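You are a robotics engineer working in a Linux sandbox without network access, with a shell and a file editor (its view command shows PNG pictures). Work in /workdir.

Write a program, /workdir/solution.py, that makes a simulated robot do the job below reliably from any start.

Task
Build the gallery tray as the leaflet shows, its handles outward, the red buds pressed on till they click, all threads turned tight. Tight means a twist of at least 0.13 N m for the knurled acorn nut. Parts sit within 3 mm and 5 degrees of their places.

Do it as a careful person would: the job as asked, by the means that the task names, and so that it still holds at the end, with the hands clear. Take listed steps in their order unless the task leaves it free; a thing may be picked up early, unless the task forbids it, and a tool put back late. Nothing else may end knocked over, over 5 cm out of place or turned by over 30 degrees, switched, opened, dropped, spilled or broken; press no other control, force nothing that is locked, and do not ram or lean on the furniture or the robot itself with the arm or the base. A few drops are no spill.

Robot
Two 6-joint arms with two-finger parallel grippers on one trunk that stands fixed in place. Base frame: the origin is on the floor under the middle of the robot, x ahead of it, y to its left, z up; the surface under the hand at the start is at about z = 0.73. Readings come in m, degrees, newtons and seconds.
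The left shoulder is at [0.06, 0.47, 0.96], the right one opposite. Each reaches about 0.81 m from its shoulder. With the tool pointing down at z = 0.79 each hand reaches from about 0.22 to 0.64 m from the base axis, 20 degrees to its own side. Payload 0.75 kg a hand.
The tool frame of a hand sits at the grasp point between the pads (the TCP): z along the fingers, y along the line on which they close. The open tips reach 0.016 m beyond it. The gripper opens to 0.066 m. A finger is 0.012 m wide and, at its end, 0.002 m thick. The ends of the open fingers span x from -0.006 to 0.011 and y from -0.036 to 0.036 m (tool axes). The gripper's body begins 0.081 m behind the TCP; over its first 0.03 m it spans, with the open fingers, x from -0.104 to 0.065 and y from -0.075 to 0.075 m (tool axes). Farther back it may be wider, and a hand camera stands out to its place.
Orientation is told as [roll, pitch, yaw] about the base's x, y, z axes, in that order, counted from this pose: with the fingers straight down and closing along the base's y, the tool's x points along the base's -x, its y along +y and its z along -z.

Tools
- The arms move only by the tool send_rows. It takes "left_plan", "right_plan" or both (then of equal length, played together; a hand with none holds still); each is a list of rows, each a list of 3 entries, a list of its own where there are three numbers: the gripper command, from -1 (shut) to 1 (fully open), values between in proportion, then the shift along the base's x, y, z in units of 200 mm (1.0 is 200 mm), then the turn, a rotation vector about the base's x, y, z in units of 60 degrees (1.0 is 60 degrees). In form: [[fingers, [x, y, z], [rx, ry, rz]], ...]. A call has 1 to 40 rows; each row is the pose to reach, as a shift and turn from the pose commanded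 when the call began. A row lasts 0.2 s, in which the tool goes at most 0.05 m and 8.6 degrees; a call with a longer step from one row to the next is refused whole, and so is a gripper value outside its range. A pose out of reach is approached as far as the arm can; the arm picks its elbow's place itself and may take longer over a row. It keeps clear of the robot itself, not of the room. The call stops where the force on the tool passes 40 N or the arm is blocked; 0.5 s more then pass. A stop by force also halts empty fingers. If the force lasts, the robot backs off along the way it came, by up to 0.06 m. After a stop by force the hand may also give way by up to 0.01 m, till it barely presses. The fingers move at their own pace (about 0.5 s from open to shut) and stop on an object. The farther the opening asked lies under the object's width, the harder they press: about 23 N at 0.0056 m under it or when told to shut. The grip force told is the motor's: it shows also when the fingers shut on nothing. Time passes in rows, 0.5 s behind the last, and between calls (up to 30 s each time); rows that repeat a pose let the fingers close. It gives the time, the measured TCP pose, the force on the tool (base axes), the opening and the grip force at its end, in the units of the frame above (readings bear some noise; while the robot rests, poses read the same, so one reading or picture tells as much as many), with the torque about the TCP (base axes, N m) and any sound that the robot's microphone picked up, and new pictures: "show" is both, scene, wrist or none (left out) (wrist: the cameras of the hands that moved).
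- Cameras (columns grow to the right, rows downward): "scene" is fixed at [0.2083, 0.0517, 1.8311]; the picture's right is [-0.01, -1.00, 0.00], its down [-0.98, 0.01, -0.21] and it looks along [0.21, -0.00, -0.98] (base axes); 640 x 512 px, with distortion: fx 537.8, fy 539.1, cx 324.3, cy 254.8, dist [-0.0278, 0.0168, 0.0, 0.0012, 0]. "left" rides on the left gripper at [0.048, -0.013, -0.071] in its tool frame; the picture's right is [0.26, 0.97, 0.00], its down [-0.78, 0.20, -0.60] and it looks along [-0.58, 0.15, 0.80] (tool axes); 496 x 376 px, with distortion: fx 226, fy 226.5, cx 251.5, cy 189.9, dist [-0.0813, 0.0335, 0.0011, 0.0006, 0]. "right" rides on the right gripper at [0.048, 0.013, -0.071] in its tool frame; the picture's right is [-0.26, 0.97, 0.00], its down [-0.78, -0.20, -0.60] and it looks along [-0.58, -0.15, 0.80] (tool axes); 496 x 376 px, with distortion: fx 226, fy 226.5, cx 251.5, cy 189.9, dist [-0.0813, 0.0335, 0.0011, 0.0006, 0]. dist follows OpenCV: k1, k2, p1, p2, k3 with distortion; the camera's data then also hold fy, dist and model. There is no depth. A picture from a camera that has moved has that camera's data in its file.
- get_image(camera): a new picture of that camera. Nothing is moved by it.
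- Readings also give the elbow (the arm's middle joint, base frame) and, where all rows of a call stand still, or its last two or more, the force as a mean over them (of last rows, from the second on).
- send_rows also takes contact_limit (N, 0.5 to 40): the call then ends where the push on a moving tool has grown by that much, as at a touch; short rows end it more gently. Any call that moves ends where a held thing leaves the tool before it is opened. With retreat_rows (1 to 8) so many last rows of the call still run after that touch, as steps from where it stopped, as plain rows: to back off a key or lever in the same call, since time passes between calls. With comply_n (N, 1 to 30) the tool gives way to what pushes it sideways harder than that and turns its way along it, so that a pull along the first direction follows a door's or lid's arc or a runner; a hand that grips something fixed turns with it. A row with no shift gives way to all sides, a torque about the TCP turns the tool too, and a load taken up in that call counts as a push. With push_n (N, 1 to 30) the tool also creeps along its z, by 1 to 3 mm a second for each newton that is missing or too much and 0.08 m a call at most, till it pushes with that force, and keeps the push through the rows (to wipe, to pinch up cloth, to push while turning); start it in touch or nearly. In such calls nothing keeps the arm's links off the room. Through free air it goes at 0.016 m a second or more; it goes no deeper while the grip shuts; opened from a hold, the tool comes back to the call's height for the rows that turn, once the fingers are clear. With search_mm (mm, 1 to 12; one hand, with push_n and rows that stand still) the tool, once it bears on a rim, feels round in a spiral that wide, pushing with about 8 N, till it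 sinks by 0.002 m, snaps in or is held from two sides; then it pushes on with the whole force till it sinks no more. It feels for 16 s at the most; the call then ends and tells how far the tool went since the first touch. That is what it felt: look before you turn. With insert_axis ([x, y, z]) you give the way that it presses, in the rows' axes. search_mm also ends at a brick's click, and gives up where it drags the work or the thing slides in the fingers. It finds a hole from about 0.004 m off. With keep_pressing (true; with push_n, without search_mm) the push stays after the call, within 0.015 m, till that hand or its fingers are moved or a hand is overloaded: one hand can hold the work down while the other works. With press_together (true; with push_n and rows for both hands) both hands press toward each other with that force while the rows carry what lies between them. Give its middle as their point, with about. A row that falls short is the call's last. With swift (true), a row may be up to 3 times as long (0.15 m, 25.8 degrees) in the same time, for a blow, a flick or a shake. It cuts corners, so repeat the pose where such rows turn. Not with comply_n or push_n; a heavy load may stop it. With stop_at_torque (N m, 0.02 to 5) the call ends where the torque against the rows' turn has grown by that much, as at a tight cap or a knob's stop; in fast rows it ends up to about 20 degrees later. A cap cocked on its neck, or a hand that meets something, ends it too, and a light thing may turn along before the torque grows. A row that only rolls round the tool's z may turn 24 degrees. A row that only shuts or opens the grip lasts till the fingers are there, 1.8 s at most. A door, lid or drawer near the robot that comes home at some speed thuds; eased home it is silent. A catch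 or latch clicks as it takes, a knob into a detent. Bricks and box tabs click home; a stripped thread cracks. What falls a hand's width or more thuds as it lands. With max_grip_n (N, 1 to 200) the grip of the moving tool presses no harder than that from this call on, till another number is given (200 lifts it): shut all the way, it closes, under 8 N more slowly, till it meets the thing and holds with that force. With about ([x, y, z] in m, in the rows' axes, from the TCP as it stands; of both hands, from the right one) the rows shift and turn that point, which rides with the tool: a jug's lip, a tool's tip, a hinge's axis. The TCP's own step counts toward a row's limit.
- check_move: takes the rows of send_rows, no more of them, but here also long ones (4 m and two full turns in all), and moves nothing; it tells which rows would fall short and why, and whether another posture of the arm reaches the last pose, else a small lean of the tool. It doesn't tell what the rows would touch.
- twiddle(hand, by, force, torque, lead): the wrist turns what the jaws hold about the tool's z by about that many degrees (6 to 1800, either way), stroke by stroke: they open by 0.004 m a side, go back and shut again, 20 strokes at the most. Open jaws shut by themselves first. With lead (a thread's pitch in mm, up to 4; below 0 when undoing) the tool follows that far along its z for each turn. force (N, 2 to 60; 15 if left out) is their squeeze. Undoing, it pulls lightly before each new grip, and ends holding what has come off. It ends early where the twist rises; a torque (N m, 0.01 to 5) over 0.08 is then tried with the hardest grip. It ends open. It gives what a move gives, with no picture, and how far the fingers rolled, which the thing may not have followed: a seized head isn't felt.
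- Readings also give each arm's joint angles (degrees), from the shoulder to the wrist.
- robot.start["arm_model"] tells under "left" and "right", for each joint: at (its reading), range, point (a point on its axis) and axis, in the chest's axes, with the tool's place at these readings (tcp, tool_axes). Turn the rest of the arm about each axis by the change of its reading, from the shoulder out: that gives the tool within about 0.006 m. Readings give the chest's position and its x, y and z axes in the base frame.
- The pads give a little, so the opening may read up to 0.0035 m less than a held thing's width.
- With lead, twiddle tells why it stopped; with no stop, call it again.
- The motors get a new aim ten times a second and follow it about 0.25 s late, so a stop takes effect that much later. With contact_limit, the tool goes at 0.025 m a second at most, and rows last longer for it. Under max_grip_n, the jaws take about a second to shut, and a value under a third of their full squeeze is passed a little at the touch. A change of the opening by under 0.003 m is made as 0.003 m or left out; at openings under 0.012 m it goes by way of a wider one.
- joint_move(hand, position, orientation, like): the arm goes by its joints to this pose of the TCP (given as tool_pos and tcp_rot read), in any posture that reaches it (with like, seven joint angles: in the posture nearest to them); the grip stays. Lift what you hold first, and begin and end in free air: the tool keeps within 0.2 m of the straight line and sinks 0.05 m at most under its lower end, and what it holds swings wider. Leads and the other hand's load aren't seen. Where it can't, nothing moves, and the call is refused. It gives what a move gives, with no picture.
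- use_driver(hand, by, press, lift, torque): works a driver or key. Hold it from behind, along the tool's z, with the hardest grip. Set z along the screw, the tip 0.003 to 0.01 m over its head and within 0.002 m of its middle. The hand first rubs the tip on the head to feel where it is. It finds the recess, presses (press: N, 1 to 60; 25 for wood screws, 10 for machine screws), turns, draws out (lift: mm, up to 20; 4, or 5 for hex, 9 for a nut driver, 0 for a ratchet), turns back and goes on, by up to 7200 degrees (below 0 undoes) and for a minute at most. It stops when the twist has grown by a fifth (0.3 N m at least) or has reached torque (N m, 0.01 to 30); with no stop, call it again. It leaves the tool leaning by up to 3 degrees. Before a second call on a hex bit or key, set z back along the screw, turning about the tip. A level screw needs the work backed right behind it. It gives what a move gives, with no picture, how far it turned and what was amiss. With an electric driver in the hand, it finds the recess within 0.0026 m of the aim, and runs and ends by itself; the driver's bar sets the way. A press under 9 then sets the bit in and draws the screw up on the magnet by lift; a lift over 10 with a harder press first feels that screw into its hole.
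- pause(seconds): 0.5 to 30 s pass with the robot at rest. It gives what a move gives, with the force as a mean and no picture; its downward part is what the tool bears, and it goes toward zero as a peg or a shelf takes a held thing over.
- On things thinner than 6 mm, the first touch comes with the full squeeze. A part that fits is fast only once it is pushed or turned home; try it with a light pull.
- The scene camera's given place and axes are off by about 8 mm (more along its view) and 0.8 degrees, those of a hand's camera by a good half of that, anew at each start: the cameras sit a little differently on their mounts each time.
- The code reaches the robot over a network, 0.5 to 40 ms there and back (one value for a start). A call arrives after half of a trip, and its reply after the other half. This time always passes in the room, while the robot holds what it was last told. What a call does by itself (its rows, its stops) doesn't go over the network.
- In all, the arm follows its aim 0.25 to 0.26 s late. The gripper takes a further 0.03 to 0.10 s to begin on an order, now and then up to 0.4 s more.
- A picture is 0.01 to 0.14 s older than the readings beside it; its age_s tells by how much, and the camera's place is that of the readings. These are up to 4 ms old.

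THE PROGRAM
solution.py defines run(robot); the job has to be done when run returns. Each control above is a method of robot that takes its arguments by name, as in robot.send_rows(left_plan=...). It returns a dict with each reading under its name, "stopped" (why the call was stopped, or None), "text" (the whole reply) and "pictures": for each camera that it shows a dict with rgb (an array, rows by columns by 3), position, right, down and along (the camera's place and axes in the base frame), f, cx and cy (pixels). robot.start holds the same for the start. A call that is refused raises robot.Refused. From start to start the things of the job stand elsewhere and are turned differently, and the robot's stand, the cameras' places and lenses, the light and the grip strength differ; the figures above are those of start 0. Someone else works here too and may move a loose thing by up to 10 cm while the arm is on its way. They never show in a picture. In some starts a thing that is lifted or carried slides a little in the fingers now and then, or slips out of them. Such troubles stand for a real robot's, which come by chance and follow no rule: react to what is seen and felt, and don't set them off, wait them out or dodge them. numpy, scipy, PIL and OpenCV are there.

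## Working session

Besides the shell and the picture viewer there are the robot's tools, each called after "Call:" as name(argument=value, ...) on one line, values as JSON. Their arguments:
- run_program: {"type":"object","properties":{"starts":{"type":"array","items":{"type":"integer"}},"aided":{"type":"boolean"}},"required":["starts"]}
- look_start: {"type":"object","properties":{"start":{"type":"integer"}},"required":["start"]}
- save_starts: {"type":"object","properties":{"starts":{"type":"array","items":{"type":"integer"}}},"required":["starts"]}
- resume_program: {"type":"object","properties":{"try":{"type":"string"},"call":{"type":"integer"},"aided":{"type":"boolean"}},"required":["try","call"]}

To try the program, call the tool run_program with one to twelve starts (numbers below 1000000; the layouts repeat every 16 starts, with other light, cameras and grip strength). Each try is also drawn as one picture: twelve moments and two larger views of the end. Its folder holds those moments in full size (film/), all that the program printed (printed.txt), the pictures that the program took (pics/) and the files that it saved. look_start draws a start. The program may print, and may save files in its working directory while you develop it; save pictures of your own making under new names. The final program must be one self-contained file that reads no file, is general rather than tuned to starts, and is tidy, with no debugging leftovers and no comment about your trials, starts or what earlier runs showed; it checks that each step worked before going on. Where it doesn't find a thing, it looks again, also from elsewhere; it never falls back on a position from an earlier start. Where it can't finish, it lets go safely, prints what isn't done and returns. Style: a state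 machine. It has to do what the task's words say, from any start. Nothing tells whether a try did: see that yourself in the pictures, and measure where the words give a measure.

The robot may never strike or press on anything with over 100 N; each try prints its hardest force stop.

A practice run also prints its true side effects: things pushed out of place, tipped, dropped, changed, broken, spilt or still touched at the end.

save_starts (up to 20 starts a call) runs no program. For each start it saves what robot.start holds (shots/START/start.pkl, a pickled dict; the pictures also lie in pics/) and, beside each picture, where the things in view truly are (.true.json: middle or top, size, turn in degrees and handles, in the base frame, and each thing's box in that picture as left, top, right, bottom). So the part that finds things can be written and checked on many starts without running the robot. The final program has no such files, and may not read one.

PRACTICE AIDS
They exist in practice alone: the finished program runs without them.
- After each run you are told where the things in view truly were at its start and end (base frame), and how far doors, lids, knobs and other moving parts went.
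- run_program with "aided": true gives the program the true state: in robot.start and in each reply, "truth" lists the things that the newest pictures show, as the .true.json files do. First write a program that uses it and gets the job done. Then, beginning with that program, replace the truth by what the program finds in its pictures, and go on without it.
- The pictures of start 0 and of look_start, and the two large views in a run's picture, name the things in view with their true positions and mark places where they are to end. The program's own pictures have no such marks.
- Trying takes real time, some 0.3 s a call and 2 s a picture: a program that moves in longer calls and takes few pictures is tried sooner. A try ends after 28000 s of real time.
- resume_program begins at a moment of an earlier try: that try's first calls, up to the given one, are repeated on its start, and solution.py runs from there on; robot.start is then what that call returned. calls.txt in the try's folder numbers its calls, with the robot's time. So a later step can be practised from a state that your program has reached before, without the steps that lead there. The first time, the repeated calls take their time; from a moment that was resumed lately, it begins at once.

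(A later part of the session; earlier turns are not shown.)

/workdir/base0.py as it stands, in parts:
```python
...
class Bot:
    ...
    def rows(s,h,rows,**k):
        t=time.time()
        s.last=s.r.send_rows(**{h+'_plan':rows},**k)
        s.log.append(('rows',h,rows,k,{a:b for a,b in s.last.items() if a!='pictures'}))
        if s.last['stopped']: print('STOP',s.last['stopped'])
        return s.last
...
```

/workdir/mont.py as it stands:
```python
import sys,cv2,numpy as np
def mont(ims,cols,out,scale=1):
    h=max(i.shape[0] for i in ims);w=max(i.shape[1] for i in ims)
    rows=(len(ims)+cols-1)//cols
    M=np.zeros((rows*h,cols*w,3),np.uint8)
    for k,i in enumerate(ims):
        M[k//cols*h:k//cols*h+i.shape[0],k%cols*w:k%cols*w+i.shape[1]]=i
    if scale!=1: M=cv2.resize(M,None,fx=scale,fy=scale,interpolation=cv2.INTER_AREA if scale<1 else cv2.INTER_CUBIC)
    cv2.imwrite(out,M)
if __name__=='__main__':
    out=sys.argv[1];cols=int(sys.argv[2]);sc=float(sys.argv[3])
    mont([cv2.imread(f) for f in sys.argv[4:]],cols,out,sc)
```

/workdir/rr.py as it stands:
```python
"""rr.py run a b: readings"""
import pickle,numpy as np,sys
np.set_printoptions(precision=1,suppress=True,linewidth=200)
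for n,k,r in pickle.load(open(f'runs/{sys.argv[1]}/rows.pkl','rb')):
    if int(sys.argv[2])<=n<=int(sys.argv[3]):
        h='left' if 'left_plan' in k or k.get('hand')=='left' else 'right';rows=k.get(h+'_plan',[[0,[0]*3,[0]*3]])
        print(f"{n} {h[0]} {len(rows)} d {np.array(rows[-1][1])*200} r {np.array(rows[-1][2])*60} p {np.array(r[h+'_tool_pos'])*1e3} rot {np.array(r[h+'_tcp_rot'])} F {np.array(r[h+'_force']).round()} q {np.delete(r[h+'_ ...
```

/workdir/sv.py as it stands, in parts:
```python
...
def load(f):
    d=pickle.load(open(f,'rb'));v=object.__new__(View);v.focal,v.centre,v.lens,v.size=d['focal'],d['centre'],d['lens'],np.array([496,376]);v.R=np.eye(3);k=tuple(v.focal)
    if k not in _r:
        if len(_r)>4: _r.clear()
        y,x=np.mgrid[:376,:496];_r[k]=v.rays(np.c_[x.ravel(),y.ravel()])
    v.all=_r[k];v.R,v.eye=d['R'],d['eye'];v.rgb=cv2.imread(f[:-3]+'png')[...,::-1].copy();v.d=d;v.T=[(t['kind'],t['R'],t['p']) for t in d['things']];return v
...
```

```bash
cd /workdir; cat src/c_view.py
```

```text
# ---------------------------------------------------------------- pictures

class Segmenter:
    """A small U-net that scores every second pixel of a hand camera's picture for each class."""

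    WIDTHS = (24, 40, 56, 72)
    DOWN_BLOCKS = (1, 1, 1, 3)
    UP_BLOCKS = (1, 2, 2)

    def __init__(self):
        widths, sizes = self.WIDTHS, [(4, 3, self.WIDTHS[0])]
        for stage, width in enumerate(widths):
            sizes += [(2, widths[stage - 1], width)] * (stage > 0) + [(3, width, width)] * self.DOWN_BLOCKS[stage]
        for stage in (2, 1, 0):
            sizes += [(1, widths[stage + 1], widths[stage])]
            sizes += [(3, widths[stage], widths[stage])] * self.UP_BLOCKS[stage]
        sizes += [(1, widths[0], 32), (1, 32, HOLE + 1)]
        data, at, self.layers = zlib.decompress(base64.b85decode(''.join(WEIGHTS.split()))), 0, []
        for size, inputs, outputs in sizes:
            scale, bias = np.frombuffer(data, '<f4', 2 * outputs, at).reshape(2, -1)
            steps = np.frombuffer(data, 'i1', size * size * inputs * outputs, at + 8 * outputs)
            at += 8 * outputs + len(steps)
            self.layers.append((size, steps.reshape(-1, outputs) * scale, bias))

    def __call__(self, rgb):
        layers = iter(self.layers)

        def convolve(x, rectify=True):
            size, weights, bias = next(layers)
            stride = 2 - size % 2
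            margin = (size - stride) // 2
            x = np.pad(np.maximum(x, 0) if rectify else x, ((margin, margin), (margin, margin), (0, 0)))
            windows = np.lib.stride_tricks.sliding_window_view(x, (size, size), (0, 1))[::stride, ::stride]
            rows = windows.transpose(0, 1, 3, 4, 2).reshape(-1, len(weights))
            return (rows @ weights + bias).reshape(*windows.shape[:2], -1)

        height, width = rgb.shape[:2]
        x = convolve(np.pad(rgb, ((0, -height % 16), (0, -width % 16), (0, 0)), 'edge').astype('f4') / 64 - 1.7, False)
        skips = []
        for stage, blocks in enumerate(self.DOWN_BLOCKS):
            if stage:
                x = convolve(x)
            for _ in range(blocks):
                x = x + convolve(x)
            skips.append(x)
        for stage in (2, 1, 0):
            x = convolve(x).repeat(2, 0).repeat(2, 1) + skips[stage]
            for _ in range(self.UP_BLOCKS[stage]):
                x = x + convolve(x)
        return convolve(convolve(x))[:height // 2, :width // 2]


# The bright metal parts look much alike, so they make one group more, for where it's certain which is meant.
GROUPS = [CLASSES[kind] + [HOLE] * (kind in RADIUS) for kind in COUNT] + [BRIGHT]


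class Outline:
    """Points on the visible outline of a model, with the picture's normal outward and the class on either side.

    On a part's silhouette, all of its classes count as one group; the groups are numbered after the classes.
    """

    def __init__(self, points, normals, classes, beyond, weights):
        self.points, self.normals, self.classes, self.beyond, self.weights = points, normals, classes, beyond, weights


class View:
    """One picture of a hand camera as class maps of half its size. R and eye are the camera's believed pose."""

    def __init__(self, hand, picture, scores):
        self.hand, self.joints, self.opening = hand, hand.joints.copy(), hand.opening
        self.focal = np.array([picture['f'], picture.get('fy', picture['f'])])
        self.centre = np.array([picture['cx'], picture['cy']])
        self.lens = np.array(picture.get('dist', np.zeros(5)), float)
        self.size = np.array(picture['rgb'].shape[1::-1])
        scores = np.ascontiguousarray(scores.transpose(2, 0, 1))
        self.labels, top = scores.argmax(0), scores.max(0)
        second = np.where(scores == top, -99, scores).max(0)
        margins = list(scores - np.where(scores == top, second, top))
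        for group in GROUPS:
            own = np.isin(range(len(scores)), group)
            margins.append(scores[own].max(0) - scores[~own].max(0))
        self.margins = np.concatenate(margins)
        self.chances = np.exp(np.maximum(scores - top, -30))
        self.chances /= self.chances.sum(0)
        self.R, self.eye = np.eye(3), np.zeros(3)

    def project(self, points):
        seen = (points - self.eye) @ self.R
        x, y = np.moveaxis(seen[..., :2] / np.maximum(seen[..., 2:], 1e-3), -1, 0)
        r2 = np.minimum(x * x + y * y, 4)
        k1, k2, p1, p2, _ = self.lens
        gain = 1 + r2 * (k1 + r2 * k2)
        return self.centre + self.focal * np.stack([x * gain + 2 * p1 * x * y + p2 * (r2 + 2 * x * x),
                                                    y * gain + 2 * p2 * x * y + p1 * (r2 + 2 * y * y)], -1)

    def rays(self, pixels):
        matrix = np.array([[self.focal[0], 0, self.centre[0]], [0, self.focal[1], self.centre[1]], [0, 0, 1]])
        flat = cv2.undistortPointsIter(np.asarray(pixels, float).reshape(-1, 1, 2), matrix, self.lens, None, None,
                                       (cv2.TERM_CRITERIA_COUNT, 10, 0)).reshape(-1, 2)
        return unit(np.c_[flat, np.ones(len(flat))]) @ self.R.T

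    def shows(self, points, border=3):
        pixels, ahead = self.project(points), (points - self.eye) @ self.R[:, 2]
        inside = ((pixels > border) & (pixels < self.size - 1 - border)).all(-1)
        return inside & (ahead > np.maximum(.02, .5 * np.linalg.norm(points - self.eye, axis=-1)))

    def label_at(self, pixels):
        cells = np.clip((pixels + .5) / 2, 0, self.size // 2 - 1).astype(int)
        return self.labels[cells[..., 1], cells[..., 0]]

    def misses(self, points):
        """Whether these points lie near and in plain view, above the gripper, with nothing there but the ground."""
        pixels = self.project(points)
        plain = self.shows(points) & (pixels[:, 1] < self.size[1] / 2) & (norm(points[0] - self.eye) < .28)
        return np.mean(plain & np.isin(self.label_at(pixels), (OTHER, MAT, FLOOR))) > .75

    def outline(self, model, others, reach, certain):
        """The part of a model's outline that is in the picture, within reach (m) and hidden by nothing."""
        kind, R, p = model
        edges = [s.outline((self.eye - p) @ R) for s in SHAPES[kind]]
        own = np.concatenate([s.points[e] for s, e in zip(SHAPES[kind], edges)])
        spans = np.concatenate([s.spans[e] for s, e in zip(SHAPES[kind], edges)])
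        points = own @ R.T + p
        distance = np.linalg.norm(points - self.eye, axis=1)
        keep = self.shows(points) & (distance < reach)
        if kind.startswith('finger'):
            keep &= own[:, 2] > -12 * MM
        if keep.sum() < 6:
            return None
        own, points, distance = own[keep], points[keep], distance[keep]
        pixels = self.project(points)
        along = (self.project(points + spans[keep] @ R.T / 100) - pixels) * 100
        normals = unit(along[:, ::-1] * [1, -1])
        sides = np.stack([pixels - .5 * normals, pixels + .5 * normals], 1)
        far, classes, which = (a.reshape(-1, 2) for a in cast([model] + others, self.eye, self.rays(sides)))
        flip = (which[:, 1] == 0) & ((which[:, 0] != 0) | (classes[:, 0] == HOLE) | (far[:, 1] < far[:, 0] - 4 * MM))
        normals[flip], classes[flip], which[flip] = -normals[flip], classes[flip, ::-1], which[flip, ::-1]
        keep = (which[:, 0] == 0) & (classes[:, 0] != classes[:, 1]) & (far.min(1) > distance - 4 * MM)
        if not kind.startswith('finger'):
            keep &= (self.label_at(pixels + 2 * normals) != FINGER) | (which[:, 1] == 0) | (classes[:, 1] == FINGER)
            keep &= self.label_at(pixels - 2 * normals) != FINGER
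        if kind == 'mat':
            keep &= (self.label_at(pixels + 2 * normals) <= MAT) & (self.label_at(pixels - 2 * normals) <= MAT)
        weights = np.minimum(np.linalg.norm(along, axis=1) / 3, 1.5)
        if weights[keep].sum() < 5:
            return None
        inner = classes[:, 0]
        if kind in COUNT:
            inner = np.where(np.isin(classes, CLASSES[kind] + [HOLE]).all(1) | (inner == HOLE), inner,
                             HOLE + 1 + list(COUNT).index(kind))
            inner[certain & np.isin(classes[:, 0], BRIGHT[:-1]) & ~np.isin(classes[:, 1], BRIGHT)] = HOLE + len(GROUPS)
        return Outline(own[keep], normals[keep], inner[keep], classes[keep, 1], weights[keep])

    def borders(self, pixels, outline, reach):
        """How far along each normal, within reach (pixels), the inner class ends; nan where it doesn't."""
        steps = np.arange(-np.ceil(reach.max()), np.ceil(reach.max()) + 1)
        probes = pixels[:, None] + steps[:, None] * outline.normals[:, None]
        cells = np.clip((probes - .5) / 2, 0, self.size // 2 - 1).astype('f4')
        cells[..., 1] += outline.classes[:, None] * len(self.labels)
        margin = cv2.remap(self.margins, cells, None, cv2.INTER_LINEAR)
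        ends = (margin[:, :-1] > 0) & (margin[:, 1:] <= 0)
        offsets = steps[:-1] + margin[:, :-1] / np.maximum(margin[:, :-1] - margin[:, 1:], 1e-6)
        offsets = np.where(ends & (abs(offsets) < reach[:, None]), offsets, np.inf)
        offsets = offsets[np.arange(len(pixels)), abs(offsets).argmin(1)]
        past = pixels + (np.nan_to_num(offsets, posinf=0) + 1.5)[:, None] * outline.normals
        beyond = self.label_at(past)
        covered = (beyond == FINGER) & (outline.beyond != FINGER) & (outline.classes != FINGER)
        covered |= (outline.classes == MAT) & (beyond != OTHER)
        return np.where(np.isfinite(offsets) & ~covered, offsets, np.nan)


class Fit:
    """A model moved, within its doubt (6 x 6), till its outline lies on the borders of the picture's classes.

    share is how much of the outline then agrees, present how much of it shows the model's classes at all,
    strain how far the move goes against the doubt; information and pull describe the measurement.
    """

    def __init__(self, view, model, doubt, others, reach=.5, certain=False):
        kind, self.R, self.p = model
        self.shift, self.size, self.share, self.present, self.strain = np.zeros(6), 0., 0., 0., 0.
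        self.bare, self.taken = 0., False
        prior = np.diag([0.] * 6 + [1 / .2 ** 2] + [1 / .12 ** 2] * 2)
        prior[:6, :6] = np.linalg.inv(doubt)
        outline, moved = None, np.inf
        for stage in range(8):
            if moved > 1:
                outline, moved = view.outline((kind, self.R, self.p), others, reach, certain), 0
            if outline is None:
                self.size = 0.
                return
            points = outline.points @ self.R.T + self.p
            pixels = view.project(points)
            slope = ((view.project(points + 1e-5 * np.eye(3)[:, None]) - pixels) * outline.normals).sum(-1).T / 1e-5
            J = np.c_[slope, np.cross(points - self.p, slope), np.ones(len(points)), outline.normals]
            spread = np.sqrt(((J[:, :6] @ doubt) * J[:, :6]).sum(1))
            close = max(1.3, .85 * MM * view.focal[0] / np.linalg.norm(points - view.eye, axis=1).mean())
            least = 1.2 + close
            search = np.maximum(np.minimum(3 * spread + 2, 60) * .55 ** stage, least)
            offsets = view.borders(pixels, outline, search)
            found, offsets, step = np.isfinite(offsets), np.nan_to_num(offsets), np.zeros(9)
            for _ in range(4):
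                miss = offsets - J @ step
                weights = found * outline.weights / (.16 * search) ** 2 / (1 + (miss / (.3 * search)) ** 2) / 2
                H, b = J.T @ (J * weights[:, None]), J.T @ (weights * offsets)
                step = np.linalg.solve(H + prior, b - prior[:, :6] @ self.shift)
            b += H[:, :6] @ self.shift
            self.shift += step[:6]
            self.p, self.R = model[2] + self.shift[:3], turn(self.shift[3:]) @ model[1]
            change = abs(J[:, :6] @ step[:6]).max()
            moved += change
            if search.max() <= least and change < .5:
                break
        self.size = outline.weights.sum()
        self.share = outline.weights @ (found & (abs(offsets - J @ step) < close)) / self.size
        inner = view.label_at(pixels - 1.5 * outline.normals)
        alike = np.isin(inner, BRIGHT) & (outline.classes == HOLE + len(GROUPS))
        self.present = outline.weights @ (alike | np.isin(inner, CLASSES[kind] + [HOLE])) / self.size
        self.bare = outline.weights @ np.isin(inner, (OTHER, MAT)) / self.size
        self.strain = self.shift @ prior[:6, :6] @ self.shift
        blur = H[:6, 6:] @ np.linalg.inv((H + prior)[6:, 6:])
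        H, b = H[:6, :6] - blur @ H[6:, :6], b[:6] - blur @ b[6:]
        floor = np.linalg.inv(np.eye(6) + H @ np.diag([(.08 * MM) ** 2] * 3 + [(.04 * DEG) ** 2] * 3))
        self.information, self.pull = floor @ H, floor @ b
```

```bash
cd /workdir; ./tt 038_start51 535 546 170; python rr.py 038_start51 541 545; ./tt 038_start46 905 1184 150 | grep -v "go l\|line_up\|fingers\|engage\| mount" | cut -c1-140 | head -150
```

```text
 535 785.9 joint_move left None [0.4751, 0.1902, 0.91] [-2.2, -0.7, -38.8]
 535 785.9 go l 1 [471.9 190.3 900. ] miss [4.1 -3. 10. ] [-1. -1.3 0.1] op6.0 Fz-0
 535 785.9 ===== handle
 535 785.9 transfer [[handle@[406 447 740]]]
 535 785.9 grasp [handle@[406 447 740],[left,right]]
 536 789.6 go l 2 [406.2 443.2 799.9] miss [-0.4 0.1 -0.7] [-0.2 0.1 0.2] op25.0 Fz2
 537 789.6 look l 537 plat:0.89/103 rail:0.61/150 fram:0.25/41X | frame[0.2 1.2 0.1]t0/0
 538 791.7 go l 1 [406.2 443.3 762.6] miss [-1.4 -0.5 -0.7] [0. 0.2 -0.2] op25.0 Fz3
 539 792.6 line_up 0.8 [-0.2 0.8 0. ] h4.1
 540 793.8 sink 757.6 miss -0.6 off [-0.8 1.2 -0.5] op25.0 Fz2
 541 794.7 fingers [] -> 18.4
 541 794.7 put_down [left]
 542 801.1 SETBACK the arm fell short of its aim
 543 803.1 go l 1 [351.8 55.4 854.1] miss [8.9 8.4 -6.4] [0.8 -0.2 0.9] op19.2 Fz-3
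 543 803.1 put_down [left]
 544 804.8 !! stopped in row 5 (left hand): the force on the tool passed its limit at 52 N (the readings are from after the stop)
 544 804.8 SETBACK stopped in row 5 (left hand): the force on the tool passed its limit at 52 N (the readings are from after the stop)
 544 804.8 lower [left]
 545 806.1 go l 1 [365.2 71.9 803.2] miss [0.3 -0.2 9.1] [-0.1 -0.1 0. ] T op19.2 Fz11
 546 807.0 fingers [0.0262] -> 26.8
541 l 1 d [0 0 0] r [0 0 0] p [404.5 447.1 757.1] rot [-1.2 -0.8 -86.7] F [-2. -0. 3.] q [3.3 25.3 120.9 1.5 35. -84.6]
542 l 29 d [-43.4 -370.1 23.2] r [-1.7 -0.5 -105.9] p [352.9 61. 794.2] rot [2.1 -1.3 165.5] F [-4. -2. 16.] q [53.4 41.4 79.1 2.8 59.2 -142.5]
543 l 7 d [1.4 -14.2 88.1] r [-2.9 -1.9 -1.2] p [361.3 69.1 847.6] rot [1.4 -1.4 166.1] F [0. 0. -3.] q [52.3 36.5 76.7 2.1 66.9 -142.4]
544 l 5 d [4.4 21.1 -91. ] r [3.3 1.9 2.3] p [365.8 77.4 812.2] rot [0.8 -1.3 167.6] F [-1. 2. 0.] q [51.5 39.2 79.3 1.6 62. -141.7]
545 l 4 d [4.9 2.7 -7. ] r [-0.2 -0.4 0.5] p [366.1 77.2 812.2] rot [0.9 -1.2 167.6] F [-3. 3. 11.] q [51.5 39.2 79.3 1.6 61.9 -141.7]
 905 1297.5 sink 826.8 miss 0.9 off [-0.2 1.2 -6.1] op21.3 Fz1
 905 1297.5 slip_on -> True
 905 1297.5 push_home []
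 908 1300.3 attach [rosette@[592 436 799],seat-rosette[0 -72]]
 908 1300.3 leave [seat-rosette[0 -72]]
 911 1302.8 look l 911 plat:0.70/207 rail:0.88/191 fram:1.00/9 | frame[0.4 -0.5 -0.1]t0/0
 911 1302.8 ===== rosette
 911 1302.8 ===== bud
 911 1302.8 transfer [[bud@[278 35 738],bud@[337 271 748]]]
 911 1302.8 grasp [bud@[337 271 748],[left,right]]
 913 1309.7 look l 913 plat:1.00/27 | 
 917 1314.4 sink 754.2 miss -0.2 off [0.6 0. -0.3] op28.2 Fz3
 918 1315.3 put_down [left]
 920 1322.6 look l 920 plat:0.57/24 rail:0.98/30 fram:0.40/8X bud*:0.89/40 | frame[0.4 -0.4 -0.1]t0/0 bud?[359. 245. 776.]t6
 925 1329.3 ===== bud
 925 1329.3 grasp [bud@[359 245 740],[left]]
 927 1334.5 look l 927 | 
 929 1335.8 look l 929 plat:0.42/10X | 
 931 1340.9 look l 931 plat:0.88/220 rail:0.68/168 hand:0.48/92X | 
 931 1340.9 SETBACK there is no way to take the bud
 933 1343.3 ===== bud
 933 1343.3 transfer [[bud@[278 35 738],bud@[377 254 746]]]
 933 1343.3 grasp [bud@[278 35 738],[left,right]]
 935 1348.6 joint_move left None [0.2884, 0.0325, 0.7708] [-1.7, 18.7, -26.0]
 936 1348.6 look l 936 | 
 941 1354.4 sink 747.0 miss -0.0 off [0.4 -2. -0.1] op28.7 Fz4
 942 1355.3 put_down [left]
 944 1361.8 look l 944 plat:0.69/41 rail:0.91/19 fram:0.85/34 bud*:0.54/66 | frame[0.3 -0.4 -0. ]t0/0 bud?[377. 86. 777.]t27
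 946 1368.2 look l 946 bud*:0.53/66 | bud?[285. 33. 759.]t92
 948 1373.2 look l 948 bud*:0.57/67 | bud?[358. 126. 771.]t91
 953 1378.5 look l 953 | 
 953 1378.5 ===== bud
 953 1378.5 transfer [[bud@[350 123 748],bud@[377 254 748]]]
 953 1378.5 grasp [bud@[350 123 748],[left,right]]
 955 1381.1 look l 955 | 
 959 1386.3 sink 754.9 miss 0.0 off [0.3 -0.4 -0. ] op29.1 Fz4
 960 1387.2 put_down [left]
 962 1393.4 look l 962 plat:0.30/26X rail:0.98/29 fram:0.03/13X hand:0.49/51X bud*:1.00/42 | frame[0.3 -0.5 -0. ]t0/0 bud?[355. 126. 774.]t4
 967 1400.0 ===== bud
 967 1400.0 grasp [bud@[358 125 740],[left]]
 969 1404.8 look l 969 plat:0.97/47 rail:0.82/12 fram:1.00/7 | frame[0.3 -0.6 -0. ]t0/0
 972 1408.5 sink 758.1 miss -1.1 off [-0.2 0.3 -1.1] op28.6 Fz2
 975 1414.3 look l 975 plat:0.75/106 rail:0.89/238 fram:0.55/16 bud*:1.00/37 | frame[0.2 -0.6 0. ]t0/0 bud?[589. 435. 853.]t2
 977 1415.8 look l 977 plat:0.76/97 rail:0.87/217 fram:0.53/12 bud*:0.96/36 | frame[0.2 -0.6 0. ]t0/0 bud?[589. 436. 838.]t2
 977 1415.8 feel_in [0]
 980 1419.6 sink 827.2 miss 5.0 off [1.4 0.4 -0. ] op15.0 Fz6
 982 1421.8 sink 826.2 miss 1.6 off [-1.3 -0.2 -4.5] op15.0 Fz1
 982 1421.8 feel_in -> True
 983 1423.5 !! None ['heard: snap']
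 984 1424.2 attach [bud@[589 435 810],seat-bud[0 -72]]
 984 1424.2 leave [seat-bud[0 -72]]
 987 1426.7 look l 987 plat:0.77/113 rail:0.92/270 fram:0.82/9 rose:0.45/52X | frame[0.2 -0.7 0. ]t0/0
 987 1426.7 ===== bud
 987 1426.7 transfer [[bud@[377 254 747]]]
 987 1426.7 grasp [bud@[377 254 747],[left,right]]
 989 1431.9 look l 989 plat:0.66/77 rail:0.66/44 fram:0.79/31 hand:0.17/41X | frame[0.2 -0.7 0. ]t0/0
 993 1436.7 sink 762.3 miss -0.4 off [0.1 0.1 -0.4] op28.9 Fz3
 994 1437.6 put_down [left]
 996 1443.0 look l 996 bud*:0.75/30 | bud?[378. 146. 771.]t1
 998 1445.3 joint_move left None [0.3836, 0.1534, 0.7657] [-2.8, 29.2, 48.1]
1001 1449.9 ===== bud
1001 1449.9 grasp [bud@[380 145 740],[left]]
1003 1454.3 look l 1003 plat:0.81/69 fram:0.10/21X | frame[0.1 -0.8 0. ]t0/0
1007 1458.7 sink 758.2 miss -1.3 off [0.1 0. -1.3] op28.9 Fz2
1010 1464.5 look l 1010 plat:0.70/140 rail:0.85/170/s25 fram:0.62/8 nut:0.47/29X bud*:0.71/41 | frame[0.1 -0.8 0. ]t0/0 bud?[446. 435. 856.]
1012 1466.0 look l 1012 plat:0.82/129 rail:0.95/103 hand:0.00/20X bud*:0.69/44 | bud?[446. 436. 838.]t7
1012 1466.0 feel_in [0]
1015 1469.7 sink 824.5 miss 5.8 off [-0.5 -1.1 0.8] op14.3 Fz10
1019 1474.0 sink 824.3 miss 5.2 off [3.5 -2.6 0.1] op14.3 Fz5
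1020 1479.7 wiggle miss [0.4 -4.7 -0.9]
1020 1479.7 feel_in -> True
1023 1484.2 attach [bud@[446 429 813],seat-bud[0 72]]
1023 1484.2 leave [seat-bud[0 72]]
1026 1486.7 look l 1026 plat:0.79/178 rail:0.83/210/s18 rose:0.19/49X bud:0.19/26X | 
1026 1486.7 ===== bud
1026 1486.7 press_on_top [seat-bud[0 72]]
1029 1490.4 sink 843.3 miss 2.2 off [-1.4 0.8 -3.8] op0.0 Fz4
1033 1498.9 leave [seat-bud[0 72]]
1036 1501.3 look l 1036 plat:0.81/116 rail:0.94/290 rose:0.16/44X bud:0.05/18X | 
1036 1501.3 ===== bud
1036 1501.3 press_on_top [seat-bud[0 72]]
1040 1506.2 sink 843.3 miss 0.9 off [-2.1 -0.1 -5.2] op0.0 Fz1
1044 1516.4 leave [seat-bud[0 72]]
1047 1518.9 add bud@[376 371 748] t86
1047 1518.9 look l 1047 plat:0.80/108 rail:0.95/280 bud:0.00/19X | 
1049 1520.4 look l 1049 plat:0.97/143 rail:0.91/292 hand:0.26/40X nut:0.11/18X balu:0.41/16X | 
1049 1520.4 ===== bud
1049 1520.4 press_on_top [seat-bud[0 72]]
1051 1523.8 sink 843.3 miss -0.1 off [-1.7 -0.4 -6.2] op0.0 Fz2
1055 1534.1 leave [seat-bud[0 72]]
1058 1536.5 look l 1058 plat:0.85/111 rail:0.95/290 balu:0.49/22X bud:0.00/19X | 
1060 1538.0 look l 1060 plat:0.97/143 rail:0.90/291 hand:0.37/37X | 
1060 1538.0 ===== bud
1060 1538.0 press_on_top [seat-bud[0 72]]
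1063 1542.2 sink 843.3 miss -0.5 off [-3.7 0.3 -6.6] op0.0 Fz1
1067 1552.4 leave [seat-bud[0 72]]
1070 1554.8 look l 1070 plat:0.87/115 rail:0.95/292 bud:0.00/18X | 
1072 1556.4 look l 1072 plat:0.97/143 rail:0.91/290 hand:0.26/37X | 
1072 1556.4 ===== bud
1072 1556.4 press_on_top [seat-bud[0 72]]
1076 1561.4 sink 843.3 miss -0.4 off [-1.7 -0.2 -6.5] op0.0 Fz1
1079 1568.4 !! stopped in row 12 (left hand): the force on the tool passed its limit at 46 N (the readings are from after the stop)
1079 1568.4 SETBACK stopped in row 12 (left hand): the force on the tool passed its limit at 46 N (the readings are from after the stop); th
1082 1572.0 joint_move left None [0.4364, 0.4389, 0.9015] [3.0, -0.7, 97.9]
1082 1572.0 ===== bud
1082 1572.0 press_on_top [seat-bud[0 72]]
1085 1575.8 sink 843.3 miss 1.0 off [-0.8 -0. -5. ] op0.0 Fz2
1089 1586.0 leave [seat-bud[0 72]]
1092 1588.5 look l 1092 plat:0.88/101 rail:0.93/258/s16 bud:0.00/21X | 
1094 1590.0 look l 1094 plat:0.93/146 rail:0.90/291 hand:0.14/41X nut:0.28/17X | 
1094 1590.0 ===== bud
1094 1590.0 press_on_top [seat-bud[0 72]]
1097 1594.2 sink 843.4 miss 0.6 off [-2.3 -0.2 -5.5] op0.0 Fz1
1101 1604.5 leave [seat-bud[0 72]]
1104 1606.9 look l 1104 plat:0.81/115 rail:0.95/294 bud:0.00/18X | 
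1106 1608.4 look l 1106 plat:0.95/145 rail:0.91/290 hand:0.27/38X nut:0.13/17X | 
1106 1608.4 ===== bud
1106 1608.4 press_on_top [seat-bud[0 72]]
1109 1612.5 sink 843.4 miss 1.6 off [-0.6 1.3 -4.4] op0.0 Fz2
1113 1622.8 leave [seat-bud[0 72]]
1116 1626.3 joint_move left None [0.453, 0.4416, 0.8949] [-0.1, 0.3, 97.3]
1117 1626.3 look l 1117 plat:0.82/124 rail:0.95/292 bud:0.00/17X | 
1119 1627.8 look l 1119 plat:0.94/145 rail:0.92/292 hand:0.14/40X nut:0.48/26X nut:0.00/17X | 
1119 1627.8 ===== bud
1119 1627.8 press_on_top [seat-bud[0 72]]
1122 1632.1 sink 843.3 miss 0.5 off [-1.2 0. -5.5] op0.0 Fz2
1126 1642.4 leave [seat-bud[0 72]]
1129 1645.1 look l 1129 plat:0.95/112 rail:0.95/284 bud:0.00/19X | 
1131 1646.6 look l 1131 plat:0.95/149 rail:0.93/291 hand:0.26/40X nut:0.47/25X nut:0.23/17X balu:0.36/16X | 
1131 1646.6 ===== bud
1131 1646.6 press_on_top [seat-bud[0 72]]
1135 1651.7 sink 843.3 miss 1.4 off [-1.4 2. -4.6] op0.0 Fz2
1139 1662.0 leave [seat-bud[0 72]]
1142 1664.4 look l 1142 plat:0.80/112 rail:0.89/285 bud:0.00/19X | 
1144 1665.9 look l 1144 plat:0.95/146 rail:0.93/293 hand:0.21/41X nut:0.46/27X nut:0.09/15X | 
1144 1665.9 ===== bud
1144 1665.9 press_on_top [seat-bud[0 72]]
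1148 1670.9 sink 843.3 miss 0.4 off [-1.9 -0.8 -5.7] op0.0 Fz1
1152 1681.2 leave [seat-bud[0 72]]
1155 1683.9 look l 1155 plat:0.79/116 rail:0.96/294 bud:0.00/18X | 
1157 1685.4 look l 1157 plat:0.93/145 rail:0.91/290 hand:0.21/42X nut:0.15/16X balu:0.33/16X | 
1157 1685.4 ===== bud
1157 1685.4 press_on_top [seat-bud[0 72]]
1160 1689.5 sink 843.3 miss 1.0 off [-0.7 -0.1 -5. ] op0.0 Fz1
1164 1699.8 leave [seat-bud[0 72]]
1167 1702.3 look l 1167 plat:0.88/109 rail:0.94/278 bud:0.00/20X | 
1169 1703.8 look l 1169 plat:0.95/146 rail:0.92/292 hand:0.11/41X nut:0.48/25X nut:0.05/16X balu:0.40/16X | 
1169 1703.8 ===== bud
1169 1703.8 press_on_top [seat-bud[0 72]]
1172 1707.9 sink 843.3 miss 1.2 off [-2. 0.1 -4.8] op0.0 Fz1
```

```bash
cd /workdir; cat > /tmp/t2.py <<'E'
import pickle,numpy as np
np.set_printoptions(precision=0,suppress=True,linewidth=200)
for n,k,r in pickle.load(open('runs/038_start51/rows.pkl','rb')):
    if n==542:
        print(' '.join(str((np.array([404.5,447.1,757.1])+np.array(x[1])*200).astype(int)) for x in k['left_plan']));print(r)
E
python /tmp/t2.py; rm -f v/m.png; M=o W=4 python sv.py 038_start51 537 550 038_start46:929 038_start46:1010 038_start46:1012 038_start46:1026 038_start46:1047 038_start46:1049
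```

```text
[411 446 778] [410 445 799] [409 445 820] [409 445 842] [408 442 857] [406 443 855] [412 431 855] [419 411 855] [426 391 855] [431 369 856] [435 348 856] [437 325 856] [438 302 856] [438 279 856] [435 255 857] [432 231 857] [426 208 857] [419 184 857] [410 160 858] [400 137 858] [388 114 858] [375  92 858] [365  76 858] [358  75 854] [359  76 841] [360  76 820] [360  76 800] [361  76 785] [361  77 780]
{'stopped': None, 't': 801.1, 'left_tool_pos': [0.3529, 0.061, 0.7942], 'left_tcp_rot': [2.1, -1.3, 165.5], 'left_force': [-4.2, -2.5, 15.7], 'left_wrist_torque': [0.11, -0.06, -0.07], 'left_opening': 0.0194, 'left_finger_force': 21.6, 'left_joint angles': [53.4, 41.4, 0.0, 79.1, 2.8, 59.2, -142.5], 'left_elbow': [0.2049, 0.2751, 1.1461], 'right_tool_pos': [0.3098, -0.3854, 0.9493], 'right_tcp_rot': [-1.4, -1.7, -1.7], 'right_force': [0.7, -0.6, 1.1], 'right_wrist_torque': [0.01, 0.05, 0.05], 'right_opening': 0.0244, 'right_finger_force': 0.0, 'right_joint angles': [20.2, -14.3, 0.0, 127.1, -2.1, 66.2, 22.7], 'right_elbow': [0.045, -0.4761, 1.265], "left joints allow a turn about the tool's z of": [30.0, -310.0], 'chest position': [-0.0001, -0.0002, 0.9599], 'chest axes': [[1.0, 0.0, 0.0003], [0.0, 1.0, 0.0001], [-0.0003, -0.0001, 1.0]], 'stops so far': 2}
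```

View /workdir/v/m.png

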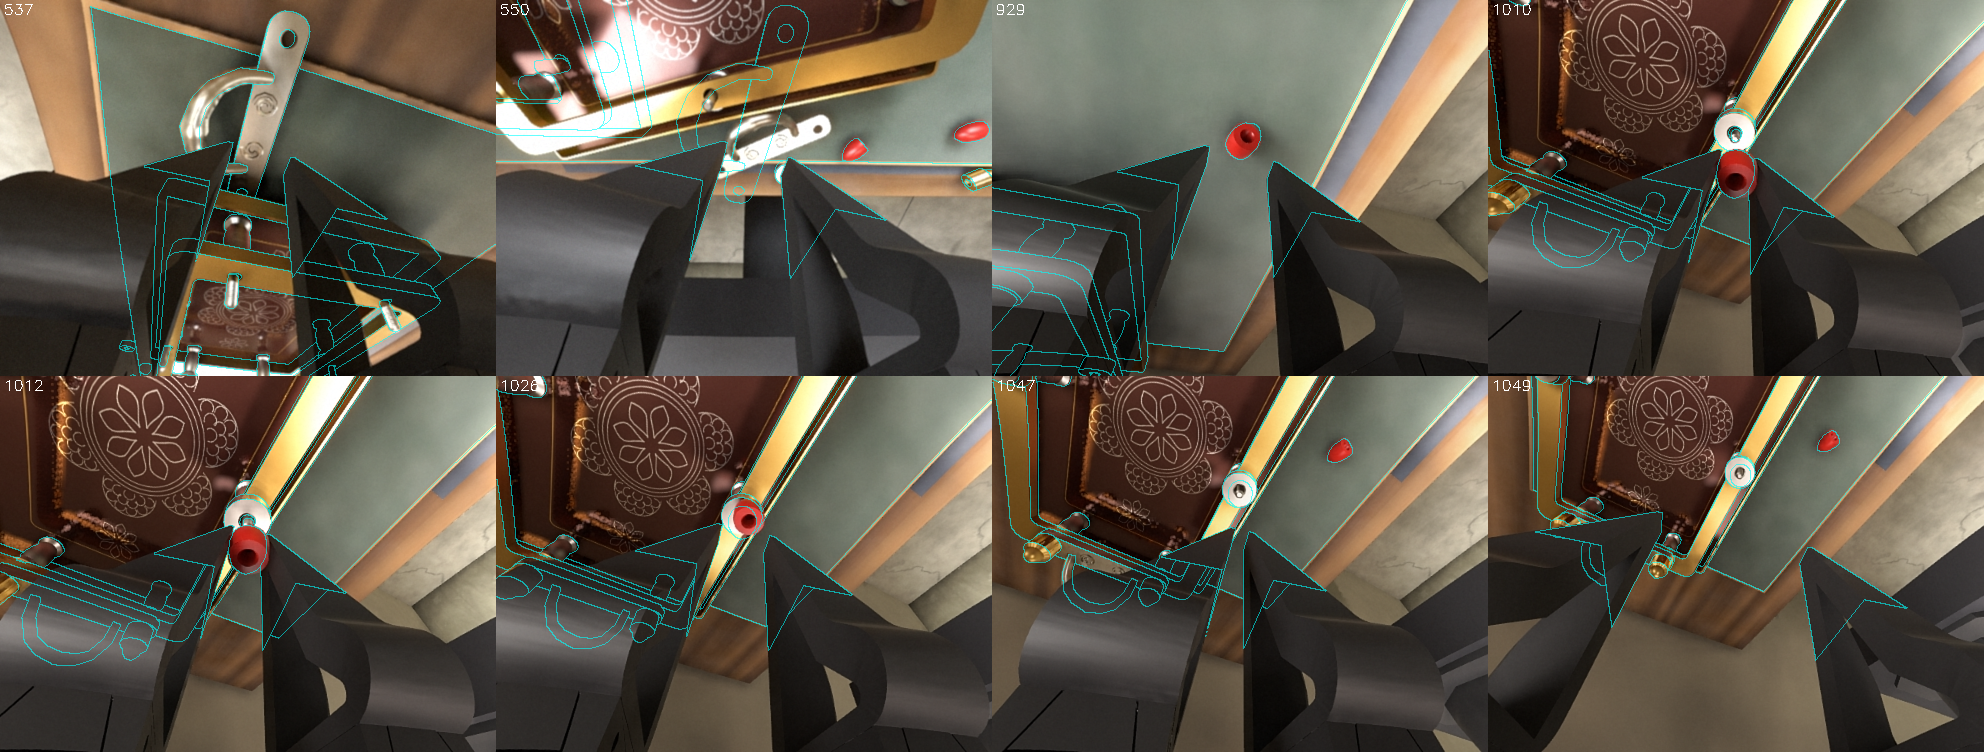

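```bash
cd /workdir; ./tt 038_start47 575 1190 170 | grep -v "go l\|line_up\|engage\| mount\| roll\|put_down\|transfer\|=====\|leave\|sink" | sed 's/plat:[^ ]* //; s/rail:[^ ]* //; s/fram:[^ ]* //; s/frame\[[^t]*t0\/0//; s/hand:[^ ]* //g; s/balu:[^ ]* //g' | grep -v "look l [0-9]* | *$" | cut -c1-120 | awk '{ $2=""; print }' | head -190
```

```text
579  fingers [0.0241] -> 24.1
581  grasp [nut@[298 46 739],[left,right]]
586  joint_move left None [0.2862, 0.0509, 0.7626] [0.3, 11.0, 164.7]
594  fingers [] -> 0.0
595  fingers [0.0312] -> 31.0
595  SETBACK the fingers did not close on the nut
596  fingers [0.038] -> 38.0
597  grasp [nut@[410 -237 749],[left,right]]
600  joint_move left None [0.3109, 0.4575, 0.9522] [-1.2, 0.7, 0.6]
602  look r 602 mat:0.35/50X |
608  fingers [] -> 17.1
610  look r 610 nut*:0.92/60 | nut[-1.2 0.5 1.1]t91/91
613  fingers [0.0271] -> 27.0
615  look r 615 mat:0.50/58X |
615  grasp [nut@[380 97 750],[left,right]]
624  fingers [] -> 17.1
626  look l 626 nut*:0.94/58 | nut[-1.4 0.4 0.2]t8/6
629  fingers [0.0271] -> 27.0
630  grasp [nut@[370 85 740],[left]]
636  fingers [] -> 17.7
638  look l 638 nut*:0.87/57 | nut[0.4 0.5 1. ]t0/0
640  look l 640 nut*:0.93/57 | nut[0.5 0.6 0.9]t0/0
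640  feel_in [0]
645  feel_in -> True
647  attach [nut@[447 223 816],seat-nut[-112 45]]
647  tighten [seat-nut[-112 45]]
648  fingers [0.026] -> 25.8
657  fingers [] -> 17.4
659  fingers [0.026] -> 26.1
666  fingers [] -> 16.8
668  fingers [0.026] -> 25.8
677  fingers [] -> 17.4
679  fingers [0.026] -> 26.1
685  fingers [] -> 17.7
687  fingers [0.026] -> 25.5
694  fingers [] -> 17.4
696  fingers [0.026] -> 26.4
703  fingers [] -> 16.8
718  fingers [0.0238] -> 23.8
720  look l 720 rose:0.08/28X |
720  grasp [nut@[298 46 739],[left,right]]
724  joint_move left stopped (left hand): the arm was blocked (hand on the robot's body)
726  joint_move left stopped (left hand): the arm was blocked (hand on the robot's body)
731  fingers [] -> 0.0
732  fingers [0.0312] -> 31.0
732  SETBACK the fingers did not close on the nut
733  fingers [0.038] -> 38.0
735  joint_move left None [0.293, 0.0337, 0.8606] [4.0, 13.4, 166.0]
735  grasp [nut@[298 46 739],[left,right]]
747  fingers [] -> 0.0
748  fingers [0.0312] -> 31.0
748  SETBACK the fingers did not close on the nut
749  fingers [0.038] -> 38.0
751  joint_move left None [0.2958, 0.037, 0.8601] [4.0, 13.7, 165.8]
751  grasp [nut@[277 -166 745],[left,right]]
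755  look r 755 rose:0.00/29X |
759  fingers [] -> 17.1
761  look r 761 rose:0.28/62X/s24 nut*:0.55/70 | nut?[372. 85. 770.]t
764  fingers [0.0271] -> 27.0
766  look r 766 |
766  grasp [nut@[361 78 748],[left,right]]
775  fingers [] -> 17.1
777  look l 777 nut*:0.85/51 | nut?[349. 108. 774.]t20
780  fingers [0.0271] -> 27.0
781  grasp [nut@[349 106 740],[left]]
790  fingers [] -> 17.1
792  look l 792 nut*:0.97/56 | nut?[532. 220. 860.]t1
794  look l 794 nut*:1.00/56 | nut?[534. 220. 841.]t1
794  feel_in [0]
800  feel_in -> True
802  attach [nut@[534 220 816],seat-nut[-112 -45]]
802  tighten [seat-nut[-112 -45]]
803  fingers [0.026] -> 26.1
811  fingers [] -> 16.5
813  fingers [0.026] -> 26.4
820  fingers [] -> 17.4
822  fingers [0.026] -> 26.4
829  fingers [] -> 17.7
831  fingers [0.026] -> 25.8
839  fingers [] -> 17.1
841  fingers [0.026] -> 26.1
848  fingers [] -> 17.1
850  fingers [0.026] -> 26.1
857  fingers [] -> 17.7
873  fingers [0.0241] -> 24.1
875  grasp [nut@[297 46 739],[left,right]]
879  joint_move left None [0.2858, 0.0516, 0.7625] [-0.3, 11.0, 164.6]
889  fingers [] -> 0.0
890  fingers [0.0312] -> 31.0
890  SETBACK the fingers did not close on the nut
891  fingers [0.038] -> 38.0
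893  joint_move left None [0.2947, 0.034, 0.8614] [4.6, 14.1, 165.1]
893  grasp [nut@[297 46 739],[left,right]]
905  fingers [] -> 0.0
906  fingers [0.0312] -> 31.0
906  SETBACK the fingers did not close on the nut
907  fingers [0.038] -> 38.0
908  grasp [nut@[293 47 750],[left,right]]
917  fingers [] -> 0.0
918  fingers [0.0312] -> 31.0
918  SETBACK the fingers did not close on the nut
919  fingers [0.038] -> 38.0
920  grasp [nut@[299 45 750],[left,right]]
923  look l 923 fing*:0.28/49X bud:0.48/43X |
925  look l 925 fing*:0.29/49X |
931  fingers [] -> 17.1
933  look l 933 nut*:0.69/72 | nut[-1.5 0.3 0.3]t89/91
936  fingers [0.0271] -> 27.0
938  grasp [nut@[380 92 749],[left,right]]
946  fingers [] -> 17.1
949  look l 949 nut*:0.93/57 | nut[-2.1 -1.3 1.5]t10/10
952  fingers [0.0271] -> 27.0
953  grasp [nut@[370 85 740],[left,right]]
955  look l 955 nut:0.36/40X |
959  fingers [] -> 17.4
961  look l 961 nut*:0.90/62 | nut[-1.3 0.5 0.6]t2/1
964  fingers [0.0274] -> 27.5
965  grasp [nut@[369 85 740],[left,right]]
967  look l 967 nut:0.34/42X |
972  fingers [] -> 17.4
974  look l 974 nut*:0.95/62 | nut[-0.8 -0.5 0.7]t0/0
977  fingers [0.0274] -> 27.3
978  grasp [nut@[370 85 740],[left,right]]
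980  look l 980 nut:0.45/41X |
985  fingers [] -> 17.4
987  look l 987 nut*:0.95/62 | nut[-1.5 -0.3 0.1]t1/1
990  fingers [0.0274] -> 27.3
991  grasp [nut@[370 85 740],[left,right]]
993  look l 993 nut:0.38/41X |
999  fingers [] -> 17.4
1001  look l 1001 nut*:0.97/60 | nut[-0.8 -0.2 -0.2]t2/1
1004  fingers [0.0274] -> 27.3
1005  grasp [nut@[370 85 740],[left,right]]
1007  look l 1007 nut:0.42/41X |
1011  fingers [] -> 17.4
1013  look l 1013 nut*:0.93/60 | nut[-0.8 -0.5 0.6]t1/1
1016  fingers [0.0274] -> 27.3
1017  grasp [nut@[370 85 740],[left,right]]
1023  fingers [] -> 17.4
1025  look l 1025 nut*:0.95/58 | nut[-1.4 0. 0.4]t1/1
1028  fingers [0.0274] -> 27.3
1029  grasp [nut@[370 84 740],[left,right]]
1031  look l 1031 nut:0.47/40X |
1037  fingers [] -> 17.4
1039  look l 1039 nut*:0.98/62 | nut[-1.3 -0.3 0.2]t1/1
1042  fingers [0.0274] -> 27.3
1043  grasp [nut@[369 86 740],[left,right]]
1049  fingers [] -> 17.4
1051  look l 1051 nut*:0.90/60 | nut[-1.4 -0. 0.5]t1/0
1054  fingers [0.0274] -> 27.3
1055  grasp [nut@[370 85 740],[left,right]]
1061  fingers [] -> 17.4
1063  look l 1063 nut*:0.92/59 | nut[-1.3 -0.7 0.4]t1/0
1066  fingers [0.0274] -> 27.3
1067  grasp [nut@[370 86 740],[left,right]]
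1075  fingers [] -> 17.4
1077  look l 1077 nut*:0.97/58 | nut[-1.6 -0. -0.1]t2/0
1080  fingers [0.0274] -> 27.3
1081  grasp [nut@[370 86 740],[left,right]]
1083  look l 1083 nut:0.44/40X |
1088  fingers [] -> 17.4
1090  look l 1090 nut*:0.95/59 | nut[-1.2 -0.5 0.2]t2/1
1093  fingers [0.0274] -> 27.3
1094  grasp [nut@[369 86 740],[left,right]]
1102  fingers [] -> 17.4
1104  look l 1104 nut*:0.94/54 | nut[-1.4 -0.1 -0.2]t4/0
1108  fingers [0.0274] -> 27.3
1109  grasp [nut@[369 85 740],[left,right]]
1116  fingers [] -> 17.4
1118  look l 1118 nut*:0.98/60 | nut[-1.6 -1.2 0.3]t1/1
1121  fingers [0.0274] -> 27.3
1122  grasp [nut@[369 85 740],[left,right]]
1124  look l 1124 nut:0.49/41X |
1128  fingers [] -> 17.4
1130  look l 1130 nut*:1.00/60 | nut[-0.9 0.3 -0.5]t3/1
1133  fingers [0.0274] -> 27.3
1134  grasp [nut@[370 86 740],[left,right]]
1141  fingers [] -> 17.4
1143  look l 1143 nut*:0.97/59 | nut[-1.7 -0.7 0.5]t0/1
1146  fingers [0.0274] -> 27.3
1147  grasp [nut@[369 86 740],[left,right]]
1155  fingers [] -> 17.4
1157  look l 1157 nut*:0.90/57 | nut[-1.4 0.4 -1. ]t4/0
1161  fingers [0.0271] -> 27.3
1162  grasp [nut@[370 85 740],[left,right]]
1164  look l 1164 nut:0.48/40X |
1169  fingers [] -> 17.4
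1171  look l 1171 nut*:0.95/57 | nut[-1. 0.6 -1. ]t3/1
1175  fingers [0.0274] -> 27.3
1176  grasp [nut@[370 85 740],[left,right]]
```

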